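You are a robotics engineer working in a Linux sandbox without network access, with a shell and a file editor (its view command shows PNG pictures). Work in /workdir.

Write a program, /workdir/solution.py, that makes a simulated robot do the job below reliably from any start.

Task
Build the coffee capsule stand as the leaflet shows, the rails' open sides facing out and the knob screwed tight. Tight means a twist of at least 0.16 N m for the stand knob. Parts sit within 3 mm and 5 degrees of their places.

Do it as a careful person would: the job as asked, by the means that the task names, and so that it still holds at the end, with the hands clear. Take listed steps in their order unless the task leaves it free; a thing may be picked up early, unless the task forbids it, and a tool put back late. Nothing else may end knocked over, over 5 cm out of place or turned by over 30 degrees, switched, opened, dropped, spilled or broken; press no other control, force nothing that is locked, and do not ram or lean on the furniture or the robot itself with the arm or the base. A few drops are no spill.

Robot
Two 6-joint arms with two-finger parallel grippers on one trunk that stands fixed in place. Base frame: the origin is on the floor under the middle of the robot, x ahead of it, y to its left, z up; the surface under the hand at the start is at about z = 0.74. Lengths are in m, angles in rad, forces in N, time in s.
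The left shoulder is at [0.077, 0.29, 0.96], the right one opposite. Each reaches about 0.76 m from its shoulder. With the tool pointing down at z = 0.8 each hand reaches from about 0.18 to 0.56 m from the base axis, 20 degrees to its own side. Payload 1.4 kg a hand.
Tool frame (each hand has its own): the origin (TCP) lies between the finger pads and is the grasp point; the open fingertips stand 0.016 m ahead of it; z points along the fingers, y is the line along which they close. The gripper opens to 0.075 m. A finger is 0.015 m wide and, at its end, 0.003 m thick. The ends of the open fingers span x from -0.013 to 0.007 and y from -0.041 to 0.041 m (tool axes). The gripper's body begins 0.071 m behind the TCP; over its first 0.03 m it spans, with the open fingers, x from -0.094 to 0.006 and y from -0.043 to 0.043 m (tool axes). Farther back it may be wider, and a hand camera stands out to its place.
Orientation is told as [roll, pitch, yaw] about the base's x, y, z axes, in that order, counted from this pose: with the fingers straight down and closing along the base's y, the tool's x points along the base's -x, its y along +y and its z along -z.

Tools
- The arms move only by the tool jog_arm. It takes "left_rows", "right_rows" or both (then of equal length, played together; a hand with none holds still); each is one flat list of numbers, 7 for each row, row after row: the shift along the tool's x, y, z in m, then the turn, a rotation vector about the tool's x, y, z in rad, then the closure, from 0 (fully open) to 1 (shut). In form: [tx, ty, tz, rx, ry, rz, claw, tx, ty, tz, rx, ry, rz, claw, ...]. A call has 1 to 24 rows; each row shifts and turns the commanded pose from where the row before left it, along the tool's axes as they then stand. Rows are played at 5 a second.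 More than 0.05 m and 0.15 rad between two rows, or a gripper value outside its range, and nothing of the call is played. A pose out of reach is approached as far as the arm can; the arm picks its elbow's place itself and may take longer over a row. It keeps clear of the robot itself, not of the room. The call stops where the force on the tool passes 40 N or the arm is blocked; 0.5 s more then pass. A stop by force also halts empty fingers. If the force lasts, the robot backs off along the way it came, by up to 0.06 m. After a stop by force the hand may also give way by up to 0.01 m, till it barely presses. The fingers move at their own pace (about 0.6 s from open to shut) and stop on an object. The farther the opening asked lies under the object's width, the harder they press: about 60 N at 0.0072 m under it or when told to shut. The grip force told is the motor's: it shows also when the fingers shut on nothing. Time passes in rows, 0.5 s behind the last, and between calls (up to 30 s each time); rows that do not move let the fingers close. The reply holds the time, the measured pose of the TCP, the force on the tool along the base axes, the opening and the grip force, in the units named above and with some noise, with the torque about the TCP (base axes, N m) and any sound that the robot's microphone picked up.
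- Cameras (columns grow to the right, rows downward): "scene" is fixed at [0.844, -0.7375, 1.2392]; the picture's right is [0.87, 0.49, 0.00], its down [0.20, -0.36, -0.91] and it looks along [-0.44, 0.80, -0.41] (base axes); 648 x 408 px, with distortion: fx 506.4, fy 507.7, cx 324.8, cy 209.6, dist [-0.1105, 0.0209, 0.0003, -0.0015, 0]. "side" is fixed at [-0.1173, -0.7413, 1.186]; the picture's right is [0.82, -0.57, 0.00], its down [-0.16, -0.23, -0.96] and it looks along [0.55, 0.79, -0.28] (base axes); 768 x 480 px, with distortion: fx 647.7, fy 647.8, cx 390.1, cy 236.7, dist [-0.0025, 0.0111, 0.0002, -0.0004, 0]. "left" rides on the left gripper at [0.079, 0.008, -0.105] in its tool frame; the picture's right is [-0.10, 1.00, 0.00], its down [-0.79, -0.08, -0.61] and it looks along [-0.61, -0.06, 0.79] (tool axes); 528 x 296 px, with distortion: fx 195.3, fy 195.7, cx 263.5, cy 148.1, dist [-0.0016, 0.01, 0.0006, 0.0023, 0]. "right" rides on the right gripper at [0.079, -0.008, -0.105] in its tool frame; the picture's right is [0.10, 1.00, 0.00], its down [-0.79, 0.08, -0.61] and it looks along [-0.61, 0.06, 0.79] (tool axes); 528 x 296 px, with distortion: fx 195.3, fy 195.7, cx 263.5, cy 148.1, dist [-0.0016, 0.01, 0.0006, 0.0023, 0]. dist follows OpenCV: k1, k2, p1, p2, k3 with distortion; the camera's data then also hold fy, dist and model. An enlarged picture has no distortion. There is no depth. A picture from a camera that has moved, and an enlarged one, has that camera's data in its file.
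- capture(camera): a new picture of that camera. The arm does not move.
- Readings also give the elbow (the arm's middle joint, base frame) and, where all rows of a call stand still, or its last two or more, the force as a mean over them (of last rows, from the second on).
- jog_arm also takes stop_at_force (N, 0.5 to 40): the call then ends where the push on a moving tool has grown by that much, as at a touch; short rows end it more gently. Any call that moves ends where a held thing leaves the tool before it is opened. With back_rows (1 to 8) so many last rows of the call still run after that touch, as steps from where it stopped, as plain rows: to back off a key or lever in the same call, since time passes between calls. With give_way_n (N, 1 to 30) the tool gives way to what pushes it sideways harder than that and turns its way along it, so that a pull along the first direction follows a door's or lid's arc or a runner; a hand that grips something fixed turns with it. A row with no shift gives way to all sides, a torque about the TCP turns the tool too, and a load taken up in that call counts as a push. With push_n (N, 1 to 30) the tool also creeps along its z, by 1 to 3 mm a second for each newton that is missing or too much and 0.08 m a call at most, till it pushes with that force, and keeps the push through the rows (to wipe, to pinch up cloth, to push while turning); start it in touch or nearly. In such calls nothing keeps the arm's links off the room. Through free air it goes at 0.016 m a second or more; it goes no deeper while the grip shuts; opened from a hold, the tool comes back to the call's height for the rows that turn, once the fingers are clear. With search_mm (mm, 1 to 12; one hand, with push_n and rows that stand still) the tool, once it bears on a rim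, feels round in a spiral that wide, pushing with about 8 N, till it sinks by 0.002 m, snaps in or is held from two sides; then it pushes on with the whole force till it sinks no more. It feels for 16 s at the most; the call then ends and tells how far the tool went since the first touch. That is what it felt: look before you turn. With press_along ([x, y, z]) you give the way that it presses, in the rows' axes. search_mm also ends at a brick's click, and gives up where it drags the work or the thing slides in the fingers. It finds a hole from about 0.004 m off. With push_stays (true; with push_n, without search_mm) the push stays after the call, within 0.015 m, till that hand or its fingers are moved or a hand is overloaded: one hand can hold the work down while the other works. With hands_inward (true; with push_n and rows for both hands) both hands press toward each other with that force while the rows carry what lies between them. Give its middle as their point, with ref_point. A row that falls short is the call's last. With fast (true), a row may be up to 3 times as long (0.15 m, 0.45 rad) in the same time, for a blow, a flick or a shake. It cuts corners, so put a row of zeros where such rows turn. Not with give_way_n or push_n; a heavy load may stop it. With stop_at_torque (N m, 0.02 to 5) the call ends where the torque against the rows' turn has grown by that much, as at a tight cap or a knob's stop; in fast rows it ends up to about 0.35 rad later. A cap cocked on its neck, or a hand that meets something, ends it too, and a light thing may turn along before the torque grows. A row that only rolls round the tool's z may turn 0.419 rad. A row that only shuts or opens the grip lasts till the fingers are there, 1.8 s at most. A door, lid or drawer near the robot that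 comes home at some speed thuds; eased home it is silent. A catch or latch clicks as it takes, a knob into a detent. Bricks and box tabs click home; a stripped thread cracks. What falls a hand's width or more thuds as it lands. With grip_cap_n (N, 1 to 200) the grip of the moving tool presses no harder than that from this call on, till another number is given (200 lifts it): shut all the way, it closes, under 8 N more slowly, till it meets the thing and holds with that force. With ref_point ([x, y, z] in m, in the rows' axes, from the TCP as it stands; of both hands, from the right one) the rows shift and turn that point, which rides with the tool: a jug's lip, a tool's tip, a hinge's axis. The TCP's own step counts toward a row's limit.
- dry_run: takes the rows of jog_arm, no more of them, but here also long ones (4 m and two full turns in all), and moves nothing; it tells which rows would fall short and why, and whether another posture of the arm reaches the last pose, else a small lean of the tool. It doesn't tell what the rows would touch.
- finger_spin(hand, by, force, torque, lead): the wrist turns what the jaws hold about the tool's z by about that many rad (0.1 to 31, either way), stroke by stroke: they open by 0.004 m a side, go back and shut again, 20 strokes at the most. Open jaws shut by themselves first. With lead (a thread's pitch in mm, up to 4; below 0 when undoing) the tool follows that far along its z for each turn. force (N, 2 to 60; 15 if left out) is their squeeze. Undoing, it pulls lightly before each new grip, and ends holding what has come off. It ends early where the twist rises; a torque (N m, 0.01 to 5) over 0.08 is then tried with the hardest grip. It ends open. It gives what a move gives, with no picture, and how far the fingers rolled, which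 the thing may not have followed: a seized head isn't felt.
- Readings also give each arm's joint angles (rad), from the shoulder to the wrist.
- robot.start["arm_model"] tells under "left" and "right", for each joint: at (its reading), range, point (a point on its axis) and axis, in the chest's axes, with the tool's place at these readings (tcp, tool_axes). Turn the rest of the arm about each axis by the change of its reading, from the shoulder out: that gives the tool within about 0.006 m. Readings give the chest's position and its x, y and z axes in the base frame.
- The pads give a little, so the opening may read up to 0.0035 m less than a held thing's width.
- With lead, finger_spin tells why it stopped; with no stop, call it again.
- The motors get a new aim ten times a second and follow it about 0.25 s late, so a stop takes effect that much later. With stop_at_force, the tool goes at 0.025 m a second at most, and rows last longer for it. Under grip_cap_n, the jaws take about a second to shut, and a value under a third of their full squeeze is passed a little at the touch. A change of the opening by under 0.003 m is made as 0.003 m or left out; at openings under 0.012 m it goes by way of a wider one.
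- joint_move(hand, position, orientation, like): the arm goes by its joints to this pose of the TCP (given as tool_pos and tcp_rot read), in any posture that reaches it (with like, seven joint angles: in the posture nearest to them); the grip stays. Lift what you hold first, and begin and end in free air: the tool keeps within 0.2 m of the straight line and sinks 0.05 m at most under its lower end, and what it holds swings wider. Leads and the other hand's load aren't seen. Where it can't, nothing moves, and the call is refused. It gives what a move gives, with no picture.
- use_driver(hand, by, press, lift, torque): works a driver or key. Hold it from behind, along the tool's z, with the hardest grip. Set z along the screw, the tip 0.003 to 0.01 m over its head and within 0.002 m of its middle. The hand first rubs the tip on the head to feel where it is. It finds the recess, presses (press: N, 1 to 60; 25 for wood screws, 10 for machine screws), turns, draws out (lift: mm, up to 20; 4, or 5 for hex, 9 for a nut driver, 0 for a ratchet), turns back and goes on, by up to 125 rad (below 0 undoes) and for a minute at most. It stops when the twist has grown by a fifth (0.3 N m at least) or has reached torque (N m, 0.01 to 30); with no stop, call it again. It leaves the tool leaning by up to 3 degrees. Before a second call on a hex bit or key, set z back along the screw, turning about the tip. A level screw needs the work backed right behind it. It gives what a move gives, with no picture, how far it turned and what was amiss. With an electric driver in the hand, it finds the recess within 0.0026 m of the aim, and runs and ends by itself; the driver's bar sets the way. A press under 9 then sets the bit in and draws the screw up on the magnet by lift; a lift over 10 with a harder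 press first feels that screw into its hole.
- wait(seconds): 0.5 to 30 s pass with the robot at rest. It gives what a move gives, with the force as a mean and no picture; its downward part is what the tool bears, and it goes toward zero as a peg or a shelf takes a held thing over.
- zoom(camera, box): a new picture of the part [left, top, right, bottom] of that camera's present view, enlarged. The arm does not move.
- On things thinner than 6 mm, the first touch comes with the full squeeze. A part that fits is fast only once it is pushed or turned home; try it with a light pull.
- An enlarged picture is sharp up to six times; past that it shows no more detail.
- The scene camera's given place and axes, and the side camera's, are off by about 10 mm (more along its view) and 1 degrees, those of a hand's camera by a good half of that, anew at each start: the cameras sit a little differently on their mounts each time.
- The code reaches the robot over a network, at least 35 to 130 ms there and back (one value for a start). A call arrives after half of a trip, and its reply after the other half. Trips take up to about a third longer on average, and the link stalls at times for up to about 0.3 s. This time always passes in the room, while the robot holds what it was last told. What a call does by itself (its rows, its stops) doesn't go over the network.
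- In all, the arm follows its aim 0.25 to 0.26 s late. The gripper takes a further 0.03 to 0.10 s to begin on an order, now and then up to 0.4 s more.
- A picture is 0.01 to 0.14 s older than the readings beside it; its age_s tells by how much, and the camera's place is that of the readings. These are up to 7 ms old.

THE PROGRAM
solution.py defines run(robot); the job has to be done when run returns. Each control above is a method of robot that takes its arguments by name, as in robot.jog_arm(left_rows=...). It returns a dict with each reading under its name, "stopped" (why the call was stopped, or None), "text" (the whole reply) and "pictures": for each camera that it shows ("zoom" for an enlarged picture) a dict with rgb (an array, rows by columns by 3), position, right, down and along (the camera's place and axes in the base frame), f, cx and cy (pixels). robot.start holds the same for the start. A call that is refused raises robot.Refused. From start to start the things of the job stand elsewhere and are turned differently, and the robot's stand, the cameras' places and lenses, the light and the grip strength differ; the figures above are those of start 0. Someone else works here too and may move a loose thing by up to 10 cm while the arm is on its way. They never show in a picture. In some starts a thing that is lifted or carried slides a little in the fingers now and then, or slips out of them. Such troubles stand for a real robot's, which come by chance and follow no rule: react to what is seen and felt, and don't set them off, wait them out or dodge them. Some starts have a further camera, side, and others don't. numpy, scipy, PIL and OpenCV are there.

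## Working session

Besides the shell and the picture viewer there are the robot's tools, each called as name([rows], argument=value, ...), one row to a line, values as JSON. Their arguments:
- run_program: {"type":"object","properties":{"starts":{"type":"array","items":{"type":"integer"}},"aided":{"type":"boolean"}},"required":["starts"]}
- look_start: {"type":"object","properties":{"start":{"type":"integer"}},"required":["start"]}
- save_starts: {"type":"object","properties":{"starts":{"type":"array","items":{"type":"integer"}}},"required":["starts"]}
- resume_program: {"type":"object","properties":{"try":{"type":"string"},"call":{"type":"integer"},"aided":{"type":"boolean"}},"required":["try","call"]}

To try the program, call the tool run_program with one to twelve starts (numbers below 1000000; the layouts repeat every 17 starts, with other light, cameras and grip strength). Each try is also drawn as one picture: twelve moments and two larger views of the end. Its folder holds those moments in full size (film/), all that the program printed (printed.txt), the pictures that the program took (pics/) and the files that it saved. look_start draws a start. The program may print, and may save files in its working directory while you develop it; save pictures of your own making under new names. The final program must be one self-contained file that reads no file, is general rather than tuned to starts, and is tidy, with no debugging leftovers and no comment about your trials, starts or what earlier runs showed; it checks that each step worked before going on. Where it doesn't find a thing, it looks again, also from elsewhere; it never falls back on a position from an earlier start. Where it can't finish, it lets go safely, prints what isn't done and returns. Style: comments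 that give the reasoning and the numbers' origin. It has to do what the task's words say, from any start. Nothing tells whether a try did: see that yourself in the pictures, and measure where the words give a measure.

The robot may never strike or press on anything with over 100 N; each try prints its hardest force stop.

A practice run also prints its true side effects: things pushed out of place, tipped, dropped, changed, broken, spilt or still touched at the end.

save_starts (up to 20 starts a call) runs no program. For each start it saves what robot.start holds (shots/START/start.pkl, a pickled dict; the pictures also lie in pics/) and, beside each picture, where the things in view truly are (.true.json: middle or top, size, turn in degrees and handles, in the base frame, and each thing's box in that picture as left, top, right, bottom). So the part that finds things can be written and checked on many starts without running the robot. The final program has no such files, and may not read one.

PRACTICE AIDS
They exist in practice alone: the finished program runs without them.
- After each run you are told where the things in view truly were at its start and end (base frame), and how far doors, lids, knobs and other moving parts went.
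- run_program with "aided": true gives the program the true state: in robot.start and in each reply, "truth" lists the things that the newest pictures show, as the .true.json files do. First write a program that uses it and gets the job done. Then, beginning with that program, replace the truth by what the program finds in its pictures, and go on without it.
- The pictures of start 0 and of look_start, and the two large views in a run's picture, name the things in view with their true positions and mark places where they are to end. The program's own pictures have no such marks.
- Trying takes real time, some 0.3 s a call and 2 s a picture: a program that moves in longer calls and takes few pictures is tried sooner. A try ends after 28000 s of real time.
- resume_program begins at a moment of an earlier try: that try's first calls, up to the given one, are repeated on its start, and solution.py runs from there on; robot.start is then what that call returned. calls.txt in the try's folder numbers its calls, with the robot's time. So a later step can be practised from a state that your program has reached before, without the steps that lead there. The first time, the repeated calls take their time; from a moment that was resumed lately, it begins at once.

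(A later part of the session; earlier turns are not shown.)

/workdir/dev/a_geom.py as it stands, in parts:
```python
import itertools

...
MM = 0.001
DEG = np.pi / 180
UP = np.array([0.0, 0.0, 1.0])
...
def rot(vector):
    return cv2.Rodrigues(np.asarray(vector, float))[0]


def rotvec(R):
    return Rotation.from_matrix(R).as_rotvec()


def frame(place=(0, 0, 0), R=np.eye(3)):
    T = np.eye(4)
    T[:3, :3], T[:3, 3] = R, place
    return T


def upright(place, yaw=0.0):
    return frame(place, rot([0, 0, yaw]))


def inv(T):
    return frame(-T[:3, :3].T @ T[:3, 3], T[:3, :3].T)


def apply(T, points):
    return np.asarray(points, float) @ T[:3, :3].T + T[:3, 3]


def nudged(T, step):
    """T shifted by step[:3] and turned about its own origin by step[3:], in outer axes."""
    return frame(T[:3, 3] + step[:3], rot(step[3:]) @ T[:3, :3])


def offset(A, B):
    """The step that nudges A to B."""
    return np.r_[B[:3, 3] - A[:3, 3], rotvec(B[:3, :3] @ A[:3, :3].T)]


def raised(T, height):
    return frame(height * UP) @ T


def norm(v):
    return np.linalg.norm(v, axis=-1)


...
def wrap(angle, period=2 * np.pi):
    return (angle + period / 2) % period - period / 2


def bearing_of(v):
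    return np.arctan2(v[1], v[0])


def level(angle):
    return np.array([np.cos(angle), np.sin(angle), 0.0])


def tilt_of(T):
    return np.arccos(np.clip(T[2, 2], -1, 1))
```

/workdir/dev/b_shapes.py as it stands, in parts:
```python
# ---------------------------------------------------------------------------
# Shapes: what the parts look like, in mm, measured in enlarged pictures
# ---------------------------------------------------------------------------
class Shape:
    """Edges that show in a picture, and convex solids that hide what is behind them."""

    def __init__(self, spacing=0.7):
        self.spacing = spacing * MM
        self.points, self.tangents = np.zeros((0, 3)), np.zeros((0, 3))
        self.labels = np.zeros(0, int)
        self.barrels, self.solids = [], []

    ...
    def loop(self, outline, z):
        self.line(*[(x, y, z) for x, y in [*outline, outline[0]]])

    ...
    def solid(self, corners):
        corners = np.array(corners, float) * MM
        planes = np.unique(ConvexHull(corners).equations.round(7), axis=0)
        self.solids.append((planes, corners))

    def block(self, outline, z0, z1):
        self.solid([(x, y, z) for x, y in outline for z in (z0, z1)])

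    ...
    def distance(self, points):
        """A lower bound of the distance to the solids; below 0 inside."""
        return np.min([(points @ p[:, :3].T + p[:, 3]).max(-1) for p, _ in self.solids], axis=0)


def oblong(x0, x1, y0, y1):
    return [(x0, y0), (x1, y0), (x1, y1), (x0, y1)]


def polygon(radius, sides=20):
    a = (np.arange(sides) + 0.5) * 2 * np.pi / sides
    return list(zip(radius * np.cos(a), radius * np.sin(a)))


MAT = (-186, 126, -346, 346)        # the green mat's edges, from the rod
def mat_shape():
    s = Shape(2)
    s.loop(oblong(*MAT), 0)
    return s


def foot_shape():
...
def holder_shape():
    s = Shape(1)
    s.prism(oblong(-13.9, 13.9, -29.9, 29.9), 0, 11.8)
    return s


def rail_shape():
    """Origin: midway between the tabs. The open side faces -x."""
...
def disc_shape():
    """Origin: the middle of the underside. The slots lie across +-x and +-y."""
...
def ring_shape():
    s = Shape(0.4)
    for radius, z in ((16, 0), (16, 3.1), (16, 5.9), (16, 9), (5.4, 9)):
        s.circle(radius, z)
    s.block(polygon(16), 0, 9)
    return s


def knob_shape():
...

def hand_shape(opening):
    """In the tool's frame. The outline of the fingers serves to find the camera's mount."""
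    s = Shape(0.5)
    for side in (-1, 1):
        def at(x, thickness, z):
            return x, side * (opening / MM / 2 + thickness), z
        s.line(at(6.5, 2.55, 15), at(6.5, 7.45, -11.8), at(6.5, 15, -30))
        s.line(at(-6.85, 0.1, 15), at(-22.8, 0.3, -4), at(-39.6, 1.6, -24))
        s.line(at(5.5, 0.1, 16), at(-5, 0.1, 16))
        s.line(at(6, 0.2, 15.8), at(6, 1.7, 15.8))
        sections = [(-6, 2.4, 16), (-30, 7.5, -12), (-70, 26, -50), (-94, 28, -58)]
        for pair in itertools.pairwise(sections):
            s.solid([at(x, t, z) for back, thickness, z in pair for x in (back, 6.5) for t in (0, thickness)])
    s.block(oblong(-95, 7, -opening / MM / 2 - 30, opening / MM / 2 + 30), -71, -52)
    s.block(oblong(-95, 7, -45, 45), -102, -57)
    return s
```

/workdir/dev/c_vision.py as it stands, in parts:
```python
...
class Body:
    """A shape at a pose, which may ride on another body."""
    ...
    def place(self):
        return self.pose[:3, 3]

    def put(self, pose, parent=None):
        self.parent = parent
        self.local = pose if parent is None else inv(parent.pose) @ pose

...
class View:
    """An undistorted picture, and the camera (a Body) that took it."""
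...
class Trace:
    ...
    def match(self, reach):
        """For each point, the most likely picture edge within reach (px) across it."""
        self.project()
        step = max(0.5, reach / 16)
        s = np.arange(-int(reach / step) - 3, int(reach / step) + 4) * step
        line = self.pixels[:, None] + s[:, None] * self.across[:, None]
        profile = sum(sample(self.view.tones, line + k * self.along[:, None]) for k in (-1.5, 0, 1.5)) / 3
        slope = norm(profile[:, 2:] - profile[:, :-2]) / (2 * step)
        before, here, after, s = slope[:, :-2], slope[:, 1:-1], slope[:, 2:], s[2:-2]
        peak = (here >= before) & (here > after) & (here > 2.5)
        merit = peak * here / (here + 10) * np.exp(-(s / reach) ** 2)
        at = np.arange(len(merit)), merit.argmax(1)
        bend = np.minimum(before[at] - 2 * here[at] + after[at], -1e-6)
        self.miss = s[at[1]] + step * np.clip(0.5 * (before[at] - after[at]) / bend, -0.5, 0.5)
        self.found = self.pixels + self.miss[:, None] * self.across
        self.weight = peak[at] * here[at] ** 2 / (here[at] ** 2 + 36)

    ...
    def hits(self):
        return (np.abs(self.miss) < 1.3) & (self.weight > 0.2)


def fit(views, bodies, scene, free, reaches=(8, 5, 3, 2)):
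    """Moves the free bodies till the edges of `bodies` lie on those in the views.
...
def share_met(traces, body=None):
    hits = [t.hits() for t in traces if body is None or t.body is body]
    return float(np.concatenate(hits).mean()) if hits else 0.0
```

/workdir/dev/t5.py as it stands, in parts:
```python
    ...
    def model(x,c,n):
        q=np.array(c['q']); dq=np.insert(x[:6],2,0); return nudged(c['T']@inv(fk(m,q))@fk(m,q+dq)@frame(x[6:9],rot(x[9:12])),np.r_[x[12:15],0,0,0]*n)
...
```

View /workdir/v/a.png

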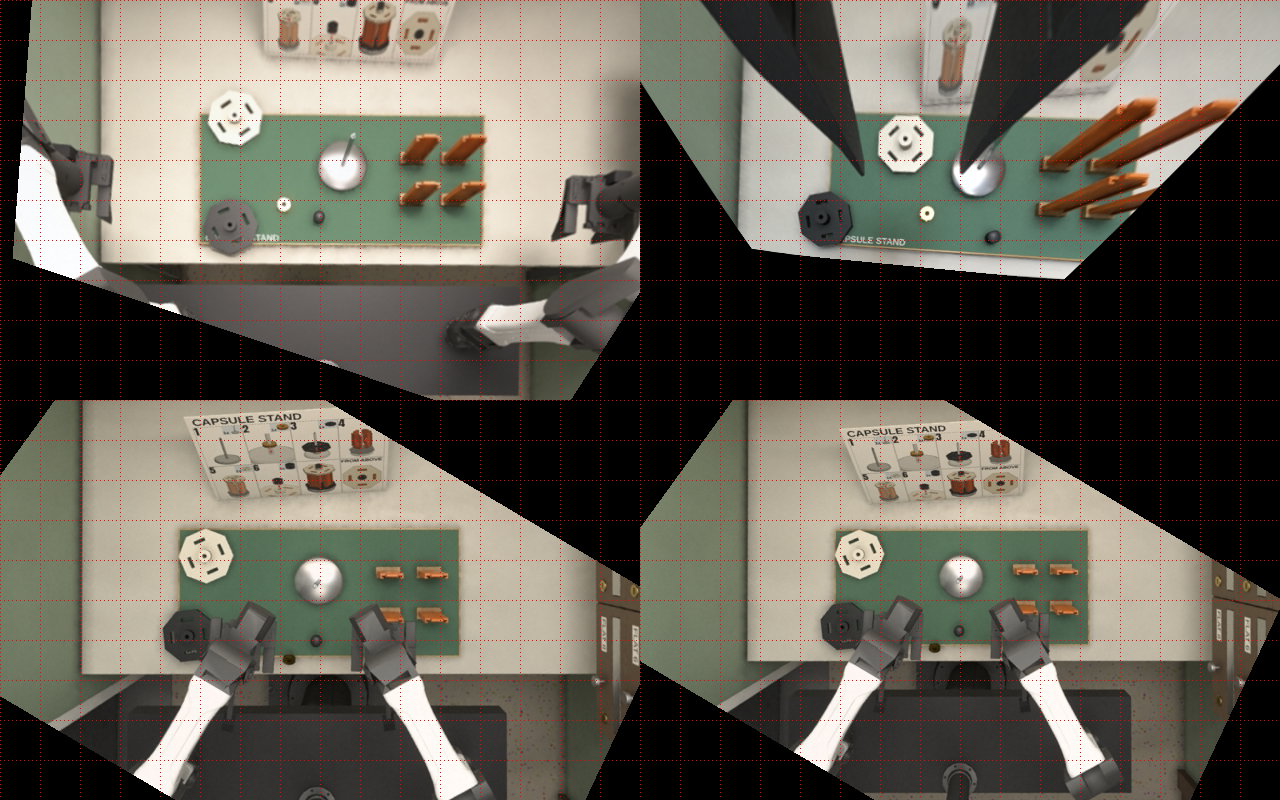

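```bash
cd /workdir/dev; python3 - <<'E'
s=open('b_shapes.py').read()
s=s.replace('''    def __init__(self, spacing=0.7):
        self.spacing = spacing * MM
''','''    def __init__(self, spacing=0.7, channels=(1, 1, 1)):
        self.spacing, self.channels = spacing * MM, np.array(channels, np.float32)
''')
s=s.replace('''

def oblong(''','''
    @functools.cached_property
    def cloud(self):
        """Points about 9 mm apart all over the solids, so that the 10 mm rod can't slip through."""
        cloud = []
        for _, corners in self.solids:
            for a, b, c in corners[ConvexHull(corners).simplices]:
                n = int(norm(np.array([a - b, b - c, c - a])).max() / 0.007) + 1
                i, j = np.tril_indices(n + 1)
                cloud.append(a + np.outer((i - j) / n, b - a) + np.outer(j / n, c - a))
        cloud = np.vstack([corners for _, corners in self.solids] + cloud)
        return cloud[np.unique((cloud / 0.009).round(), axis=0, return_index=True)[1]]

    @functools.cached_property
    def radius(self):
        return max(norm(corners).max() for _, corners in self.solids)


def oblong(''')
s=s.replace('''    s = Shape(2)
    s.loop(oblong(*MAT), 0)''','''    # In red alone the wooden rim looks like the table, so that one sharp edge is left.
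    s = Shape(2, channels=(1.7, 0, 0))
    s.loop(oblong(*MAT), 0)''')
s=s.replace('def hand_shape(opening):','@functools.cache\ndef hand_shape(opening):').replace('opening / MM / 2','opening / 2')
s+='''

def wrist_shape():
    """In the tool's frame: the wrist, the camera's bar and the camera."""
    s = Shape()
    s.block([(x - 44, y) for x, y in polygon(34, 8)], -200, -100)
    s.block(oblong(-125, -60, -32, 32), -200, -135)
    s.block(oblong(-20, 85, -12, 12), -128, -110)
    s.block(oblong(70, 108, -23, 23), -135, -96)
    return s
'''
open('b_shapes.py','w').write(s)
s=open('c_vision.py').read()
s=s.replace("slope = norm(profile[:, 2:] - profile[:, :-2]) / (2 * step)","slope = norm((profile[:, 2:] - profile[:, :-2]) * self.body.shape.channels) / (2 * step)")
open('c_vision.py','w').write(s)
s=open('a_geom.py').read().replace('import itertools','import functools\nimport itertools'); open('a_geom.py','w').write(s)
E
cat > d_arm.py <<'E'


# ---------------------------------------------------------------------------
# One arm: its reach, the error of its readings, and its motions
# ---------------------------------------------------------------------------

class Trouble(Exception):
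    """A step did not work out."""


FINGERS_DOWN = np.diag([-1.0, 1.0, -1.0])
WIDE_OPEN = 75      # mm


def attitude(heading, lean):
    """Jaws level, the fingers leaning from straight down toward heading."""
    return rot([0, 0, heading]) @ rot([0, -lean, 0]) @ FINGERS_DOWN


def heading_of(T):
    return bearing_of(T[:3, 1]) - np.pi / 2


def lean_of(T):
    return np.arctan2(T[:3, 2] @ level(heading_of(T)), -T[2, 2])


def steps(A, B, shift, turn):
    """Poses on the straight way from A (left out) to B, at most shift and turn apart."""
    d = offset(A, B)
    n = int(max(norm(d[:3]) / shift, norm(d[3:]) / turn)) + 1
    return [nudged(A, d * i / n) for i in range(1, n + 1)]


def camera_pose(picture):
    u, _, vt = np.linalg.svd(np.array([picture["right"], picture["down"], picture["along"]]).T)
    return frame(picture["position"], u @ vt)


class Linkage:
    """The arm in closed form: a turret, three parallel hinges, a side hinge and a roll."""

    def __init__(self, model, chest):
        used = [0, 1, 3, 4, 5, 6]       # the model's third joint is a dummy
        point, axis = np.array(model["point"])[used] + chest, np.array(model["axis"])[used]
        at, self.ranges = np.array(model["at"])[used], np.array(model["range"])[used]
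        wrist = point[4] + axis[4] * ((point[5] - point[4]) @ axis[4])
        tool = frame(np.add(model["tcp"], chest), np.array(model["tool_axes"]).T)
        self.wrist = apply(inv(tool), wrist)
        self.base = np.r_[point[0, :2], point[1, 2]]
        self.stand_off = norm(point[1] - self.base)
        self.upper, self.fore, self.palm = norm(np.array([point[2], point[3], wrist]) - point[1:4])
        self.zero = 0
        self.zero = at - self.solve(tool)[0]
        # The side hinge's and the roll's ranges are even about their middles: no sign is needed.
        self.zero[[0, 4, 5]] = 0, self.ranges[4].mean(), 0

    def solve(self, T):
        """Joint angles, the length (m) that the arm has to spare, and the joints' points and axes."""
        wrist, x, z = apply(T, self.wrist), T[:3, 0], T[:3, 2]
        turret = bearing_of(wrist - self.base)
        out, across = level(turret), level(turret + np.pi / 2)
        palm = np.arctan2(z @ out, z[2]) % (2 * np.pi)
        side_axis = np.cos(palm) * out - np.sin(palm) * UP
        shoulder = self.base + self.stand_off * out
        hinge = wrist - self.palm * (np.sin(palm) * out + np.cos(palm) * UP)
        ahead, above = (hinge - shoulder) @ out, hinge[2] - shoulder[2]
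        span, a, b = np.hypot(ahead, above), self.upper, self.fore
        bend = np.arccos(np.clip((span ** 2 - a * a - b * b) / (2 * a * b), -1, 1))
        upper = np.arctan2(ahead, above) - np.arctan2(b * np.sin(bend), a + b * np.cos(bend))
        elbow = shoulder + a * (np.sin(upper) * out + np.cos(upper) * UP)
        angles = np.array([turret, upper, bend, palm - upper - bend, np.arcsin(z @ across),
                           np.arctan2(-side_axis @ T[:3, 1], side_axis @ x)]) + self.zero
        return (angles, a + b - span, np.array([self.base, shoulder, elbow, hinge, wrist, wrist]),
                np.array([UP, across, across, across, side_axis, z]))

    def slack(self, T):
        """How far (m) the pose is inside the arm's reach; a joint's spare turn counts at 0.2 m."""
        angles, spare, _, _ = self.solve(T)
        turn = min((angles - self.ranges[:, 0]).min(), (self.ranges[:, 1] - angles).min())
        return min(spare, 0.2 * turn)


class ReadingError:
    """Where the tool truly is, given where it is read: a Gaussian process over sightings.

    The error is mostly that of joints whose zero is off, the wrist's by the most. Smooth
    terms in posture and in time take up the rest (sag, play).
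    """

    JOINTS = np.array([0.7, 0.8, 1.0, 2.5, 2.0, 2.5]) * DEG
    TOOL = np.array([1.5 * MM, 1 * MM, 3 * MM] + [0.6 * DEG] * 3)
    BASE = np.array([8 * MM] * 3 + [0.2 * DEG] * 3)
    REST = np.array([0.7 * MM] * 3 + [0.2 * DEG] * 3)

    def __init__(self, linkage):
        self.linkage = linkage
        self.features, self.angles, self.errors = np.zeros((0, 18)), np.zeros((0, 6)), np.zeros(0)
        self.inverse = np.zeros((0, 0))
        # The place is true to some millimetres amid the work, however the joints are off.
        self.usual = 0
        self.usual = np.diag([1, 1, 1, 0, 0, 0]) @ self._joint_effects(
            frame([0.38, linkage.base[1] / 3, 0.9], FINGERS_DOWN))[1]

    def _joint_effects(self, T):
        angles, _, points, axes = self.linkage.solve(T)
        return angles, np.vstack([np.cross(axes, T[:3, 3] - points).T, axes.T]) - self.usual

    def _describe(self, T):
        angles, effects = self._joint_effects(T)
        return angles, np.c_[effects * self.JOINTS, np.kron(np.eye(2), T[:3, :3]) * self.TOOL,
                             np.diag(self.BASE)]

    def _kernel(self, angles, features, index):
        apart = norm(angles[:, None] - self.angles)
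        since = np.abs(index[:, None] - np.arange(len(self.angles)))
        likeness = np.exp(-(apart / 0.6) ** 2) + 0.4 * np.exp(-apart / 0.3 - since / 3)
        return features @ self.features.T + np.kron(likeness, np.diag(self.REST ** 2))

    def learn(self, read, true):
        angles, features = self._describe(read)
        self.angles = np.vstack([self.angles, angles])[-60:]
        self.features = np.vstack([self.features, features])[-360:]
        self.errors = np.r_[self.errors, offset(read, true)][-360:]
        n = len(self.angles)
        noise = np.diag(np.tile((0.3 * self.REST) ** 2, n))
        self.inverse = np.linalg.inv(self._kernel(self.angles, self.features, np.arange(n)) + noise)

    def at(self, read):
        """The step from the read pose to the true one, and its standard deviations."""
        angles, features = self._describe(read)
        k = self._kernel(angles[None], features, np.array([len(self.angles) - 1]))
        gain = k @ self.inverse
        variance = (features ** 2).sum(1) + 1.8 * self.REST ** 2 - (gain * k).sum(1)
        return gain @ self.errors, np.sqrt(variance)


class Arm:
    """All poses that an Arm takes and gives are true ones, unless they are called read or aim."""

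    def __init__(self, robot, side):
        self.robot, self.side, self.reply = robot, side, robot.start
        self.sign = 1 if side == "left" else -1
        self.linkage = Linkage(robot.start["arm_model"][side], np.array(robot.start["chest position"]))
        self.error = ReadingError(self.linkage)
        self.aim, self.gap, self.load = self.read, WIDE_OPEN, None
        self.lens = robot.start["pictures"][side]
        self.hand = Body(side + " hand", hand_shape(WIDE_OPEN), self.read, skin=1 * MM)
        self.wrist = Body(side + " wrist", wrist_shape(), frame(), self.hand)
        self.camera = Body(side + " camera", None, inv(self.read) @ camera_pose(self.lens), self.hand)

    def value(self, name):
        return np.array(self.reply[f"{self.side}_{name}"])

    @property
    def read(self):
        turn = Rotation.from_euler("xyz", self.value("tcp_rot")).as_matrix()
        return frame(self.value("tool_pos"), turn @ FINGERS_DOWN)

    @property
    def pose(self):
        return self.hand.local

    @property
    def opening(self):
        return float(self.value("grip_width")) / MM

    def toward(self, place):
        return bearing_of(place - self.linkage.base)

    def reading_for(self, T):
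        read = nudged(T, -self.error.at(T)[0])
        return nudged(T, -self.error.at(read)[0])

    def slack(self, T):
        return self.linkage.slack(nudged(T, -self.error.at(T)[0]))

    def _play(self, aims, **options):
        for first in range(0, len(aims), 24):
            rows = []
            for aim in aims[first:first + 24]:
                step = inv(self.aim) @ aim
                rows += [*step[:3, 3], *rotvec(step[:3, :3]), 1 - self.gap / WIDE_OPEN]
                self.aim = aim
            self.reply = self.robot.jog_arm(**{self.side + "_rows": [float(v) for v in rows]}, **options)
            self.hand.local = nudged(self.read, self.error.at(self.read)[0])
            self.hand.shape = hand_shape(round(self.opening))
            if self.reply["stopped"]:
                self.aim = self.read
                raise Trouble(f"the {self.side} arm stopped: {self.reply['stopped']}")

    def move(self, *poses, speed=0.12, rest=1, **options):
        """Straight through the poses, at speed (m/s); rest is the number of still rows at the end."""
        aims, last = [], nudged(self.aim, self.error.at(self.aim)[0])
        for pose in poses:
            aims += [self.reading_for(T) for T in steps(last, pose, speed / 5, 0.12)]
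            last = pose
        self._play(aims + aims[-1:] * rest, **options)

    def shift(self, step, speed=0.03, rest=1, **options):
        """Nudges the aim, which keeps whatever lead it has over the joints' friction."""
        aims = steps(self.aim, nudged(self.aim, np.r_[step, 0, 0, 0][:6]), speed / 5, 0.06)
        self._play(aims + aims[-1:] * rest, **options)

    def settle(self, T, across=0.6 * MM, height=1.5 * MM, turn=0.6 * DEG, tries=8):
        """Friction leaves the tool short of its aim: add what is missing till it is at T."""
        for _ in range(tries):
            miss = offset(self.pose, T)
            if norm(miss[:2]) < across and abs(miss[2]) < height and norm(miss[3:]) < turn:
                return True
            self.shift(0.8 * miss, speed=0.05, rest=0)
        return False

    def grip(self, gap, force=200):
        """Sets the opening (mm); shut on a thing, the fingers press with force (N) at most."""
        self.gap = gap
        self._play([self.aim] * 2, grip_cap_n=force)

    def picture(self, points=None):
        """The whole view, or one enlarged about the points as far as it stays sharp (6 times)."""
        size = np.array(self.lens["rgb"].shape[1::-1], float)
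        middle, part = size / 2, 1.0
        if points is not None:
            c = apply(inv(self.camera.pose), points)
            pixels = [self.lens["cx"], self.lens["cy"]] + self.lens["f"] * c[:, :2] / np.maximum(c[:, 2:], 0.01)
            low, high = np.clip(pixels.min(0) - 7, 0, size), np.clip(pixels.max(0) + 7, 0, size)
            part = np.clip(((high - low) / size).max(), 1 / 6, 1)
            middle = np.clip((low + high) / 2, part * size / 2, size - part * size / 2)
        box = np.clip([middle - part * size / 2, middle + part * size / 2], 0, size)
        reply = self.robot.zoom(camera=self.side, box=[float(v) for v in box.ravel()])
        return View(reply["pictures"]["zoom"], self.camera)
E
cat > e_bench.py <<'E'


# ---------------------------------------------------------------------------
# The bench: where everything is, and ways between it all
# ---------------------------------------------------------------------------

TABLE_Z = 0.74                  # from the task
BOARD_Z = TABLE_Z + 12 * MM
ROD_TOP = 186.3 * MM            # over the board, as are the next three
RING_SEAT, BLACK_SEAT, CREAM_SEAT = 16 * MM, 25 * MM, 150.8 * MM
PLATE = 10.8 * MM               # a disc's thickness
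RAIL_HALF = 57.5 * MM           # from a rail's middle to its shoulders
TAB = 10.1 * MM                 # the length of a rail's tab
SLOT_RADIUS = 40 * MM


def spread(across, height, tilt, yaw):
    """Standard deviations of a pose, from mm and degrees."""
    return np.array([across * MM, across * MM, height * MM, tilt * DEG, tilt * DEG, yaw * DEG])


def room_shape():
    """From the rod: the board, the table, both walls and the space that the leaflet may take."""
    s = Shape()
    s.block(oblong(-190, 130, -350, 350), -50, 0)
    s.block(oblong(-240, 600, -700, 700), -80, -12)
    s.block(oblong(-600, 600, 580, 900), -80, 900)
    s.block(oblong(-600, 600, -900, -560), -80, 900)
    s.solid([(x, y, z) for x, z in ((185, -12), (350, 260), (600, 260), (600, -12)) for y in (-400, 400)])
    return s


def trunk_shape():
    """In the base frame: the beam that carries the arms."""
    s = Shape()
    s.block(oblong(-200, 180, -430, 430), 700, 885)
    return s


class Bench:
    def __init__(self, robot):
        self.left, self.right = self.arms = Arm(robot, "left"), Arm(robot, "right")
        self.board = Body("board", mat_shape())     # its origin is under the rod
        self.foot = Body("foot", foot_shape(), frame(), self.board)
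        self.holders = [Body("holder", holder_shape(), frame([x, y, 0]), self.board)
                        for x in (-0.08, 0.02) for y in (-0.17, -0.27)]
        self.rails = [Body("rail", rail_shape(), raised(h.local, 12 * MM + RAIL_HALF), self.board)
                      for h in self.holders]
        self.ring, self.knob = Body("bearing", ring_shape()), Body("knob", knob_shape())
        self.black, self.cream = Body("black disc", disc_shape()), Body("cream disc", disc_shape())
        self.parts = [self.ring, self.black, *self.rails, self.cream, self.knob]
        self.room = [Body("room", room_shape(), frame(), self.board), Body("trunk", trunk_shape(), frame())]
        self.landmarks = [self.board, self.foot, *self.holders]

    def other(self, arm):
        return self.right if arm is self.left else self.left

    def things(self):
        return [self.foot, *self.holders] + [p for p in self.parts if p.local is not None]

    def scene(self, arm):
        """All that can hide something from this arm's camera."""
        return [arm.hand, self.other(arm).hand, self.other(arm).wrist] + self.things()

    # -- looking --

    def find_mount(self, arm):
        """The camera sits some millimetres off its told place; its own fingers show by how much."""
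        fingers = Body("fingers", hand_shape(round(arm.opening)), frame(), arm.hand)
        told = arm.camera.local
        box = [(x, y, z) for x, z in ((0.015, 0.02), (-0.02, -0.025)) for y in (-0.052, 0.052)]
        view = arm.picture(apply(arm.pose, box))
        traces = fit([view], [fingers], [], {arm.camera: (told, spread(5, 5, 0.1, 0.1))},
                     (40, 30, 20, 15, 10, 8, 5, 3, 2, 2))
        return share_met(traces)

    def look(self, arm, closer=(), parts=None, reaches=(8, 6, 4, 3, 2, 2)):
        """Sights the hand against the board, and the parts ({body: spread}) along with it.

        closer lists sets of points to take enlarged pictures of.
        """
        parts = parts or {}
        step, doubt = arm.error.at(arm.read)
        free = {arm.hand: (nudged(arm.read, step), doubt)}
        views = [arm.picture()]
        fit(views, self.landmarks, self.scene(arm), free, (5, 3, 2, 2))
        views += [arm.picture(points) for points in closer]
        if parts:
            loose = {b: (b.local, s) for b, s in parts.items()}
            fit(views[1:] or views, list(parts), self.scene(arm), loose, reaches)
            free.update(loose)
        traces = fit(views, self.landmarks + list(parts), self.scene(arm), free, (4, 3, 2, 2))
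        arm.error.learn(arm.read, arm.pose)
        return traces

    # -- moving about --

    def clearance(self, arm, T, ignore=(), gap=None):
        """The least distance from the hand at T, and from what it holds, to anything else."""
        hand = arm.hand.shape if gap is None else hand_shape(gap)
        cloud = [hand.cloud, arm.wrist.shape.cloud]
        if arm.load is not None and arm.load not in ignore:
            cloud.append(apply(arm.load.local, arm.load.shape.cloud))
        cloud, least = apply(T, np.vstack(cloud)), 0.05
        for body in self.room + self.things() + [self.other(arm).hand, self.other(arm).wrist]:
            if body is not arm.load and body not in ignore:
                pose = body.pose
                near = cloud[norm(cloud - pose[:3, 3]) < body.shape.radius + 0.05]
                if len(near):
                    least = min(least, body.shape.distance(apply(inv(pose), near)).min())
        return least

    def route(self, arm, goal):
        """Waypoints to goal that are in reach and keep 15 mm off things, less near both ends."""
        start = arm.pose
        ends = [(T[:3, 3], self.clearance(arm, T) - 1.5 * MM) for T in (start, goal)]
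        least_slack = min(0.008, arm.slack(start) - 0.002, arm.slack(goal) - 0.002)

        def allowed(T):
            margin = min([0.015] + [room + 0.2 * max(0, norm(T[:3, 3] - p) - 0.04) for p, room in ends])
            return arm.slack(T) > least_slack and self.clearance(arm, T) > margin

        def backed_off(T, rise, back, lean):
            heading = heading_of(T)
            return nudged(T, np.r_[rise * UP - back * level(arm.toward(T[:3, 3])),
                                   -lean * level(heading + np.pi / 2)])

        # The shortest way through a small set of poses over and behind both ends; a leg is
        # checked only when the search comes to use it.
        nodes = [start, goal]
        between = nudged(start, offset(start, goal) / 2)
        for T, rise, back, lean in itertools.product((start, between, goal), (0, 0.04, 0.09, 0.15, 0.22),
                                                     (-0.06, 0, 0.06, 0.14), (0, 0.3)):
            if rise or back:
                nodes.append(backed_off(T, rise, back, lean))
        places = np.array([T[:3, 3] for T in nodes])
        to_goal = norm(places - places[1])
        queue, done = [(0.0, 0.0, [0])], set()
        while queue:
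            _, length, way = heapq.heappop(queue)
            i = way[-1]
            if i in done:
                continue
            if i > 1 and not allowed(nodes[i]):
                done.add(i)
            elif i == 0 or all(allowed(T) for T in steps(nodes[way[-2]], nodes[i], 0.012, 0.08)):
                if i == 1:
                    return [nodes[k] for k in way[1:]]
                done.add(i)
                for k in set(range(len(nodes))) - done:
                    longer = length + norm(places[k] - places[i]) + 0.02
                    heapq.heappush(queue, (longer + to_goal[k], longer, way + [k]))
        raise Trouble(f"no clear way for the {arm.side} arm")

    def travel(self, arm, goal):
        arm.move(*self.route(arm, goal))

    def park(self, arm):
        """Out of the other arm's way, and off the wall on its own side."""
        y = np.clip(self.board.place[1] + arm.sign * 0.4, -0.42, 0.42)
        self.travel(arm, frame([0.33, y, 1.0], attitude(0, 15 * DEG)))
E
sed -i 's/^import functools/import functools\nimport heapq/' a_geom.py
cat > dbg.py <<'E'


# ======================= development aids (not part of the final program) =======================
import os, time, pickle
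np.set_printoptions(precision=2,suppress=True,linewidth=200)
SC=np.r_[[MM]*3,[DEG]*3]
class Spy:
    def __init__(s,r): s.r=r; s.start=r.start; s.Refused=r.Refused; s.n=0; s.truth=r.start.get('truth'); s.t0=time.time()
    def __getattr__(s,name):
        def call(**k):
            s.n+=1; r=getattr(s.r,name)(**k)
            if r.get('truth'): s.truth=r['truth']
            if name!='zoom':
                x=[l for l in r['text'].split('\n') if not l.startswith(('left_','right_','chest','time_s','taken')) and 'joints allow' not in l]
                if x: print(f'   [{s.n}] ',' | '.join(x)[:400])
            return r
        return call
def tru(word):
    return [(t['centre'],t.get('yaw'),t.get('tilt')) for t in SPY.truth or [] if word in t['name']]
def draw(view,traces):
    im=(255*(view.rgb/255.)**.8).astype(np.uint8)
    for t in traces:
        if t.view is view:
            for p,h in zip(t.pixels,t.hits()):
                x,y=np.round(p).astype(int)
                if 0<=x<im.shape[1] and 0<=y<im.shape[0]: im[y,x]=(0,255,255) if h else (255,0,255)
    return im
def snap(traces,tag=''):
    V=list(dict.fromkeys(t.view for t in traces)); os.makedirs('d',exist_ok=True)
    if V:
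        im=np.hstack([draw(v,traces) for v in V]); cv2.putText(im,f'{SPY.n} {tag}',(4,290),0,.5,(255,255,0),1); cv2.imwrite(f'd/{SPY.n:04d}{tag}.png',im[...,::-1])
def outside(cam,X,size,tag):
    p=SPY.start['pictures'].get(cam)
    if p is None: return
    c=apply(inv(campose0(p)),X); K=np.array([[p['f'],0,p['cx']],[0,p['fy'],p['cy']],[0,0,1]])
    (u,v)=cv2.projectPoints(c[None],np.zeros(3),np.zeros(3),K,np.array(p['dist'],float))[0].ravel(); r=size/2*p['f']/c[2]; h,w=p['rgb'].shape[:2]
    try: im=SPY.zoom(camera=cam,box=[max(0,u-r),max(0,v-r),min(w,u+r),min(h,v+r)])['pictures']['zoom']['rgb'].copy()
    except SPY.Refused: return
    os.makedirs('d',exist_ok=True); cv2.putText(im,f'{SPY.n} {tag}',(4,20),0,.6,(255,255,0),1); cv2.imwrite(f'd/o{SPY.n:04d}{tag}.png',im[...,::-1])
campose0=camera_pose
_look=Bench.look
def look(s,arm,*a,**k):
    T=arm.pose; t=time.process_time(); tr=_look(s,arm,*a,**k); snap(tr)
    names=list(dict.fromkeys(x.body for x in tr if x.body.name!='holder'))
    print(f'  [{SPY.n}] look',arm.side[0],offset(T,arm.pose)/SC,' '.join(f'{b.name[:5]}:{share_met(tr,b):.2f}' for b in names),'%.1fs'%(time.process_time()-t))
    return tr
Bench.look=look
def st(arm,tag=''):
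    print(f'  [{SPY.n}]',tag,'lag',offset(arm.read,arm.aim)/SC,'F',arm.value('ft_force'),'M',arm.value('torque'),'gap',round(arm.opening,1),arm.value('finger_force'))
E
cat > x1.py <<'E'
def run(robot):
    global SPY
    SPY=robot=Spy(robot); B=Bench(robot); L=B.left; R=B.right
    B.board.local=frame([*tru('foot')[0][0][:2],BOARD_Z])
    for b,w in((B.ring,'bearing'),(B.knob,'knob'),(B.black,'black'),(B.cream,'cream')):
        c,y,_=tru(w)[0]; b.local=upright([*c[:2],BOARD_Z],y*DEG)
    rod=B.board.place; tip=rod+ROD_TOP*UP
    B.park(R)
    print('mount',B.find_mount(L))
    for x,y,h,l in[(.33,.12,-20,5),(.38,.1,-35,25)]:
        B.travel(L,frame([x,y,1.0],attitude(h*DEG,l*DEG))); v=L.picture()
        fit([v],B.landmarks+B.rails,B.scene(L),{L.hand:(L.pose,L.error.at(L.read)[1])},(16,12,8,6,4,3)); B.look(L)
    lean=30*DEG; PAD=np.array([0,0,.011])
    for part,gz,w,seat in((B.ring,.009,'bearing',RING_SEAT),(B.black,.021,'black',BLACK_SEAT)):
        Rg=attitude(L.toward(part.place)*.5+L.toward(rod)*.5-(.6 if part is B.black else 0),lean)
        G=lambda: frame(part.place+gz*UP-Rg@PAD,Rg)
        L.grip(55); B.travel(L,raised(G(),.04))
        pts=lambda: apply(part.pose,part.shape.cloud)
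        B.look(L,[pts()],{part:spread(3,.2,.2,3)})
        L.move(raised(G(),.008),speed=.05); L.settle(raised(G(),.008)); B.look(L,[pts()],{part:spread(2,.2,.2,2)})
        print(L.settle(G(),height=.7*MM)); st(L,'at grasp'); outside('scene',part.place+.02*UP,.1,'grasp')
        L.grip(0,25); st(L,'gripped'); part.put(part.pose,L.hand); L.load=part; H0=part.local
        L.move(raised(G(),.04),speed=.05); B.look(L,[pts()],{part:spread(2,2,3,3)}); print('in hand',offset(H0,part.local)/SC,part.place/MM,tilt_of(part.pose)/DEG,tru(w))
        def over(z):
            P=part.pose; yaw=bearing_of(P[:3,0])+wrap(L.toward(rod)-heading_of(L.pose))
            return upright(rod+z*UP,yaw)@inv(part.local)
        B.travel(L,over(ROD_TOP+.015))
        for k in range(2):
            B.look(L,[np.vstack([pts(),tip-.02*UP]),[tip,rod]],{part:spread(1,1,2,2)}); print('in hand',offset(H0,part.local)/SC,part.place/MM,tilt_of(part.pose)/DEG,tru(w))
            print(L.settle(over(ROD_TOP+.004)),L.slack(L.pose))
        outside('scene',tip,.1,'over')
        for z in[-4,-10,-16,-25,-40,-55,-65,-75,-82,-88,-94,-100]:
            m=offset(L.pose,over(ROD_TOP+z*MM)); m[2]=max(m[2],-.016); L.shift(m*[.6,.6,1,.6,.6,.6]); st(L,f'z {z} {(part.place-tip)/MM} {tru(w)}')
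            if offset(L.read,L.aim)[2]<-.012: break
        outside('scene',tip-.03*UP,.2,'low'); B.look(L,[pts()],{part:spread(1,1,2,2)})
        L.shift([0,0,.012]); L.grip(50); L.load=None; part.put(upright(rod+seat*UP,bearing_of(part.pose[:3,0]))); st(L,'released'); print(tru(w))
        L.move(frame(-.07*level(heading_of(L.pose))+.005*UP)@L.pose); print(tru(w))
    outside('scene',rod+.04*UP,.15,'end')
    Rg=attitude(L.toward(rod),5*DEG); B.travel(L,frame(rod+.15*UP-.13*level(L.toward(rod)),Rg)); B.look(L,[apply(part.pose,part.shape.cloud)],{part:spread(1,2,1,10)},(20,14,8,6,4,3)); print((part.place-rod)/MM,bearing_of(part.pose[:3,0])/DEG,tru('black'))
E
cat > mk.sh <<'E'
#!/bin/bash
cd /workdir/dev; cat [a-h]_*.py "$@" > ../solution.py; python3 -m py_compile ../solution.py
E
chmod +x mk.sh; ./mk.sh dbg.py x1.py
```

```text
(no output)
```

run_program(starts=[12], aided=true)

```text
start 12: the program ran to its end; ended at 106 s after 122 calls; force stops 0; side effects: none; picture: runs/007_start12/film.png
truly, at the start (base frame, m): thrust bearing middle [0.381, 0.146, 0.756], turned 109.0 degrees; black stand disc middle [0.339, 0.338, 0.764], turned -28.0 degrees; capsule rail middle [0.478, -0.17, 0.821], turned -90.0 degrees; capsule rail middle [0.478, -0.27, 0.821], turned -90.0 degrees; capsule rail middle [0.378, -0.17, 0.821], turned -90.0 degrees; capsule rail middle [0.378, -0.27, 0.821], turned -90.0 degrees; cream stand disc middle [0.555, 0.231, 0.764], turned -18.0 degrees; stand knob middle [0.318, -0.05, 0.763], turned -132.0 degrees; capsule stand foot middle [0.46, 0.0, 0.845], turned -90.0 degrees; green work board middle [0.43, 0.0, 0.752], turned -90.0 degrees
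truly, at the end (base frame, m): thrust bearing middle [0.46, 0.0, 0.772], turned 103.0 degrees; black stand disc middle [0.46, 0.0, 0.789], turned -15.0 degrees; capsule rail middle [0.478, -0.17, 0.821], turned -90.0 degrees; capsule rail middle [0.478, -0.27, 0.821], turned -90.0 degrees; capsule rail middle [0.378, -0.17, 0.821], turned -90.0 degrees; capsule rail middle [0.378, -0.27, 0.821], turned -90.0 degrees; cream stand disc middle [0.555, 0.231, 0.764], turned -18.0 degrees; stand knob middle [0.318, -0.05, 0.763], turned -132.0 degrees; capsule stand foot middle [0.46, 0.0, 0.845], turned -90.0 degrees; green work board middle [0.43, 0.0, 0.752], turned -90.0 degrees; letter box door of flat 8 middle [0.292, -0.596, 1.007], turned to 0.0 degrees (shut 0.0, open 88.0); letter flap of flat 8 middle [0.292, -0.596, 1.04], turned to -0.0 degrees (shut 0.0, open 80.0); letter box door of flat 6 middle [0.292, -0.596, 1.132], turned to 0.0 degrees (shut 0.0, open 88.0); letter box lock of flat 7 middle [0.462, -0.61, 0.99], turned to 0.0 degrees (shut 0.0, open 90.0); letter box lock of flat 5 middle [0.462, -0.61, 1.115], turned to 0.0 degrees (shut 0.0, open 90.0); letter box door of flat 7 middle [0.562, -0.596, 1.007], turned to 0.0 degrees (shut 0.0, open 88.0)
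truly, parts that move: letter box door of flat 8 turns from 0 (shut) to 88 (open) degrees: 0 at the start, 0 to 0 on the way, 0 at the end; letter box door of flat 6 turns from 0 (shut) to 88 (open) degrees: 0 at the start, 0 to 0 on the way, 0 at the end; letter box lock of flat 7 turns from 0 (shut) to 90 (open) degrees: 0 at the start, 0 to 0 on the way, 0 at the end; letter box door of flat 7 turns from 0 (shut) to 88 (open) degrees: 0 at the start, 0 to 0 on the way, 0 at the end; letter flap of flat 7 turns from 0 (shut) to 80 (open) degrees: -0 at the start, -0 to -0 on the way, -0 at the end; letter box door of flat 5 turns from 0 (shut) to 88 (open) degrees: 0 at the start, 0 to 0 on the way, 0 at the end; letter flap of flat 8 turns from 0 (shut) to 80 (open) degrees: -0 at the start, -0 to -0 on the way, -0 at the end; letter box lock of flat 5 turns from 0 (shut) to 90 (open) degrees: 0 at the start, 0 to 0 on the way, 0 at the end
 0.33639200990999685 [([0.459, 0.001, 0.954], -15.0, 0)]
True 0.05582994794054036
  [101] z -4 [-0.37  0.6  -3.98] [([0.459, 0.001, 0.946], -15.0, 0)] lag [ 1.57 -2.39  7.57 -1.08 -1.47 -0.25] F [ 2.  -1.7 -0.5] M [0.04 0.05 0.01] gap 29.1 22.0
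  [102] z -10 [  0.12   0.25 -10.53] [([0.46, 0.0, 0.94], -16.0, 1)] lag [ 1.35 -2.44  8.12 -1.   -1.19 -0.17] F [ 2.1 -2.7 -0.4] M [0.04 0.01 0.02] gap 29.1 21.8
  [103] z -16 [ -0.51   0.39 -16.59] [([0.459, 0.0, 0.934], -16.0, 0)] lag [ 1.85 -2.69  8.77 -1.09 -1.14 -0.03] F [ 3.1 -2.  -0.3] M [0.04 0.04 0.02] gap 29.1 22.4
  [104] z -25 [  0.36   0.83 -22.93] [([0.459, 0.0, 0.928], -16.0, 0)] lag [ 1.2  -3.5   6.77 -0.79 -1.16 -0.12] F [-7.6  6.4 -5.2] M [ 0.03 -0.18 -0.02] gap 29.1 22.4
  [105] z -40 [ -0.63  -0.15 -35.41] [([0.46, 0.0, 0.915], -16.0, 1)] lag [ 1.99 -3.08  3.37 -0.62 -0.86 -0.05] F [ 2.3 -0.9 -0.2] M [ 0.03  0.05 -0.01] gap 29.1 22.1
  [106] z -55 [ -1.03  -0.77 -51.7 ] [([0.459, 0.0, 0.899], -16.0, 0)] lag [ 2.68 -2.29  3.77 -0.66 -0.79  0.06] F [-1.8  1.1 -0.7] M [ 0.    0.03 -0.02] gap 29.1 21.8
  [107] z -65 [ -0.32  -0.13 -64.18] [([0.46, 0.0, 0.886], -16.0, 0)] lag [ 2.55 -2.46  3.09 -0.61 -0.66  0.04] F [ 1.7 -1.2  0.4] M [ 0.06  0.07 -0.04] gap 29.1 22.0
  [108] z -75 [  0.05   0.27 -73.82] [([0.46, 0.0, 0.876], -16.0, 0)] lag [ 2.32 -2.72  2.   -0.65 -0.66 -0.04] F [0.5 0.  0.9] M [0.04 0.07 0.05] gap 29.1 22.4
  [109] z -82 [ -0.3   -0.13 -80.86] [([0.46, 0.0, 0.869], -16.0, 0)] lag [ 2.62 -2.48  0.93 -0.65 -0.61  0.1 ] F [ 0.7  0.1 -0.4] M [-0.02  0.01 -0.02] gap 29.1 22.1
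  [110] z -88 [  0.17  -0.08 -88.5 ] [([0.46, 0.0, 0.862], -16.0, 0)] lag [ 2.32 -2.42  1.5  -0.64 -0.55  0.  ] F [-0.1  0.   0.3] M [0.06 0.03 0.  ] gap 29.1 21.4
  [111] z -94 [ -0.22   0.65 -93.46] [([0.459, 0.0, 0.857], -16.0, 0)] lag [ 2.56 -3.07  1.01 -0.69 -0.58  0.04] F [-0.3  0.4  0.2] M [ 0.03  0.03 -0.01] gap 29.1 22.1
  [112] z -100 [  0.51  -0.06 -99.61] [([0.46, -0.001, 0.851], -16.0, 0)] lag [ 1.99 -2.75  0.66 -0.65 -0.48  0.05] F [-1.  -0.4  0.5] M [0.07 0.05 0.01] gap 29.1 21.9
  [115] look l [-0.42 -0.3  -0.35  0.11 -0.   -0.04] board:1.00 foot:1.00 black:0.99 0.2s
  [117] released lag [ 1.29 -1.45  6.06 -0.71 -0.57  0.16] F [-0.4  0.4  0.2] M [0.   0.01 0.  ] gap 50.2 0.0
[([0.46, 0.0, 0.789], -15.0, 0)]
[([0.46, 0.0, 0.789], -15.0, 0)]
  [122] look l [ 0.47 -0.7   0.64 -0.12 -0.23 -0.05] board:1.00 foot:0.89 black:0.95 0.2s
[ 0.32 -0.29 25.11] -15.437688946530548 [([0.46, 0.0, 0.789], -15.0, 0)]
```

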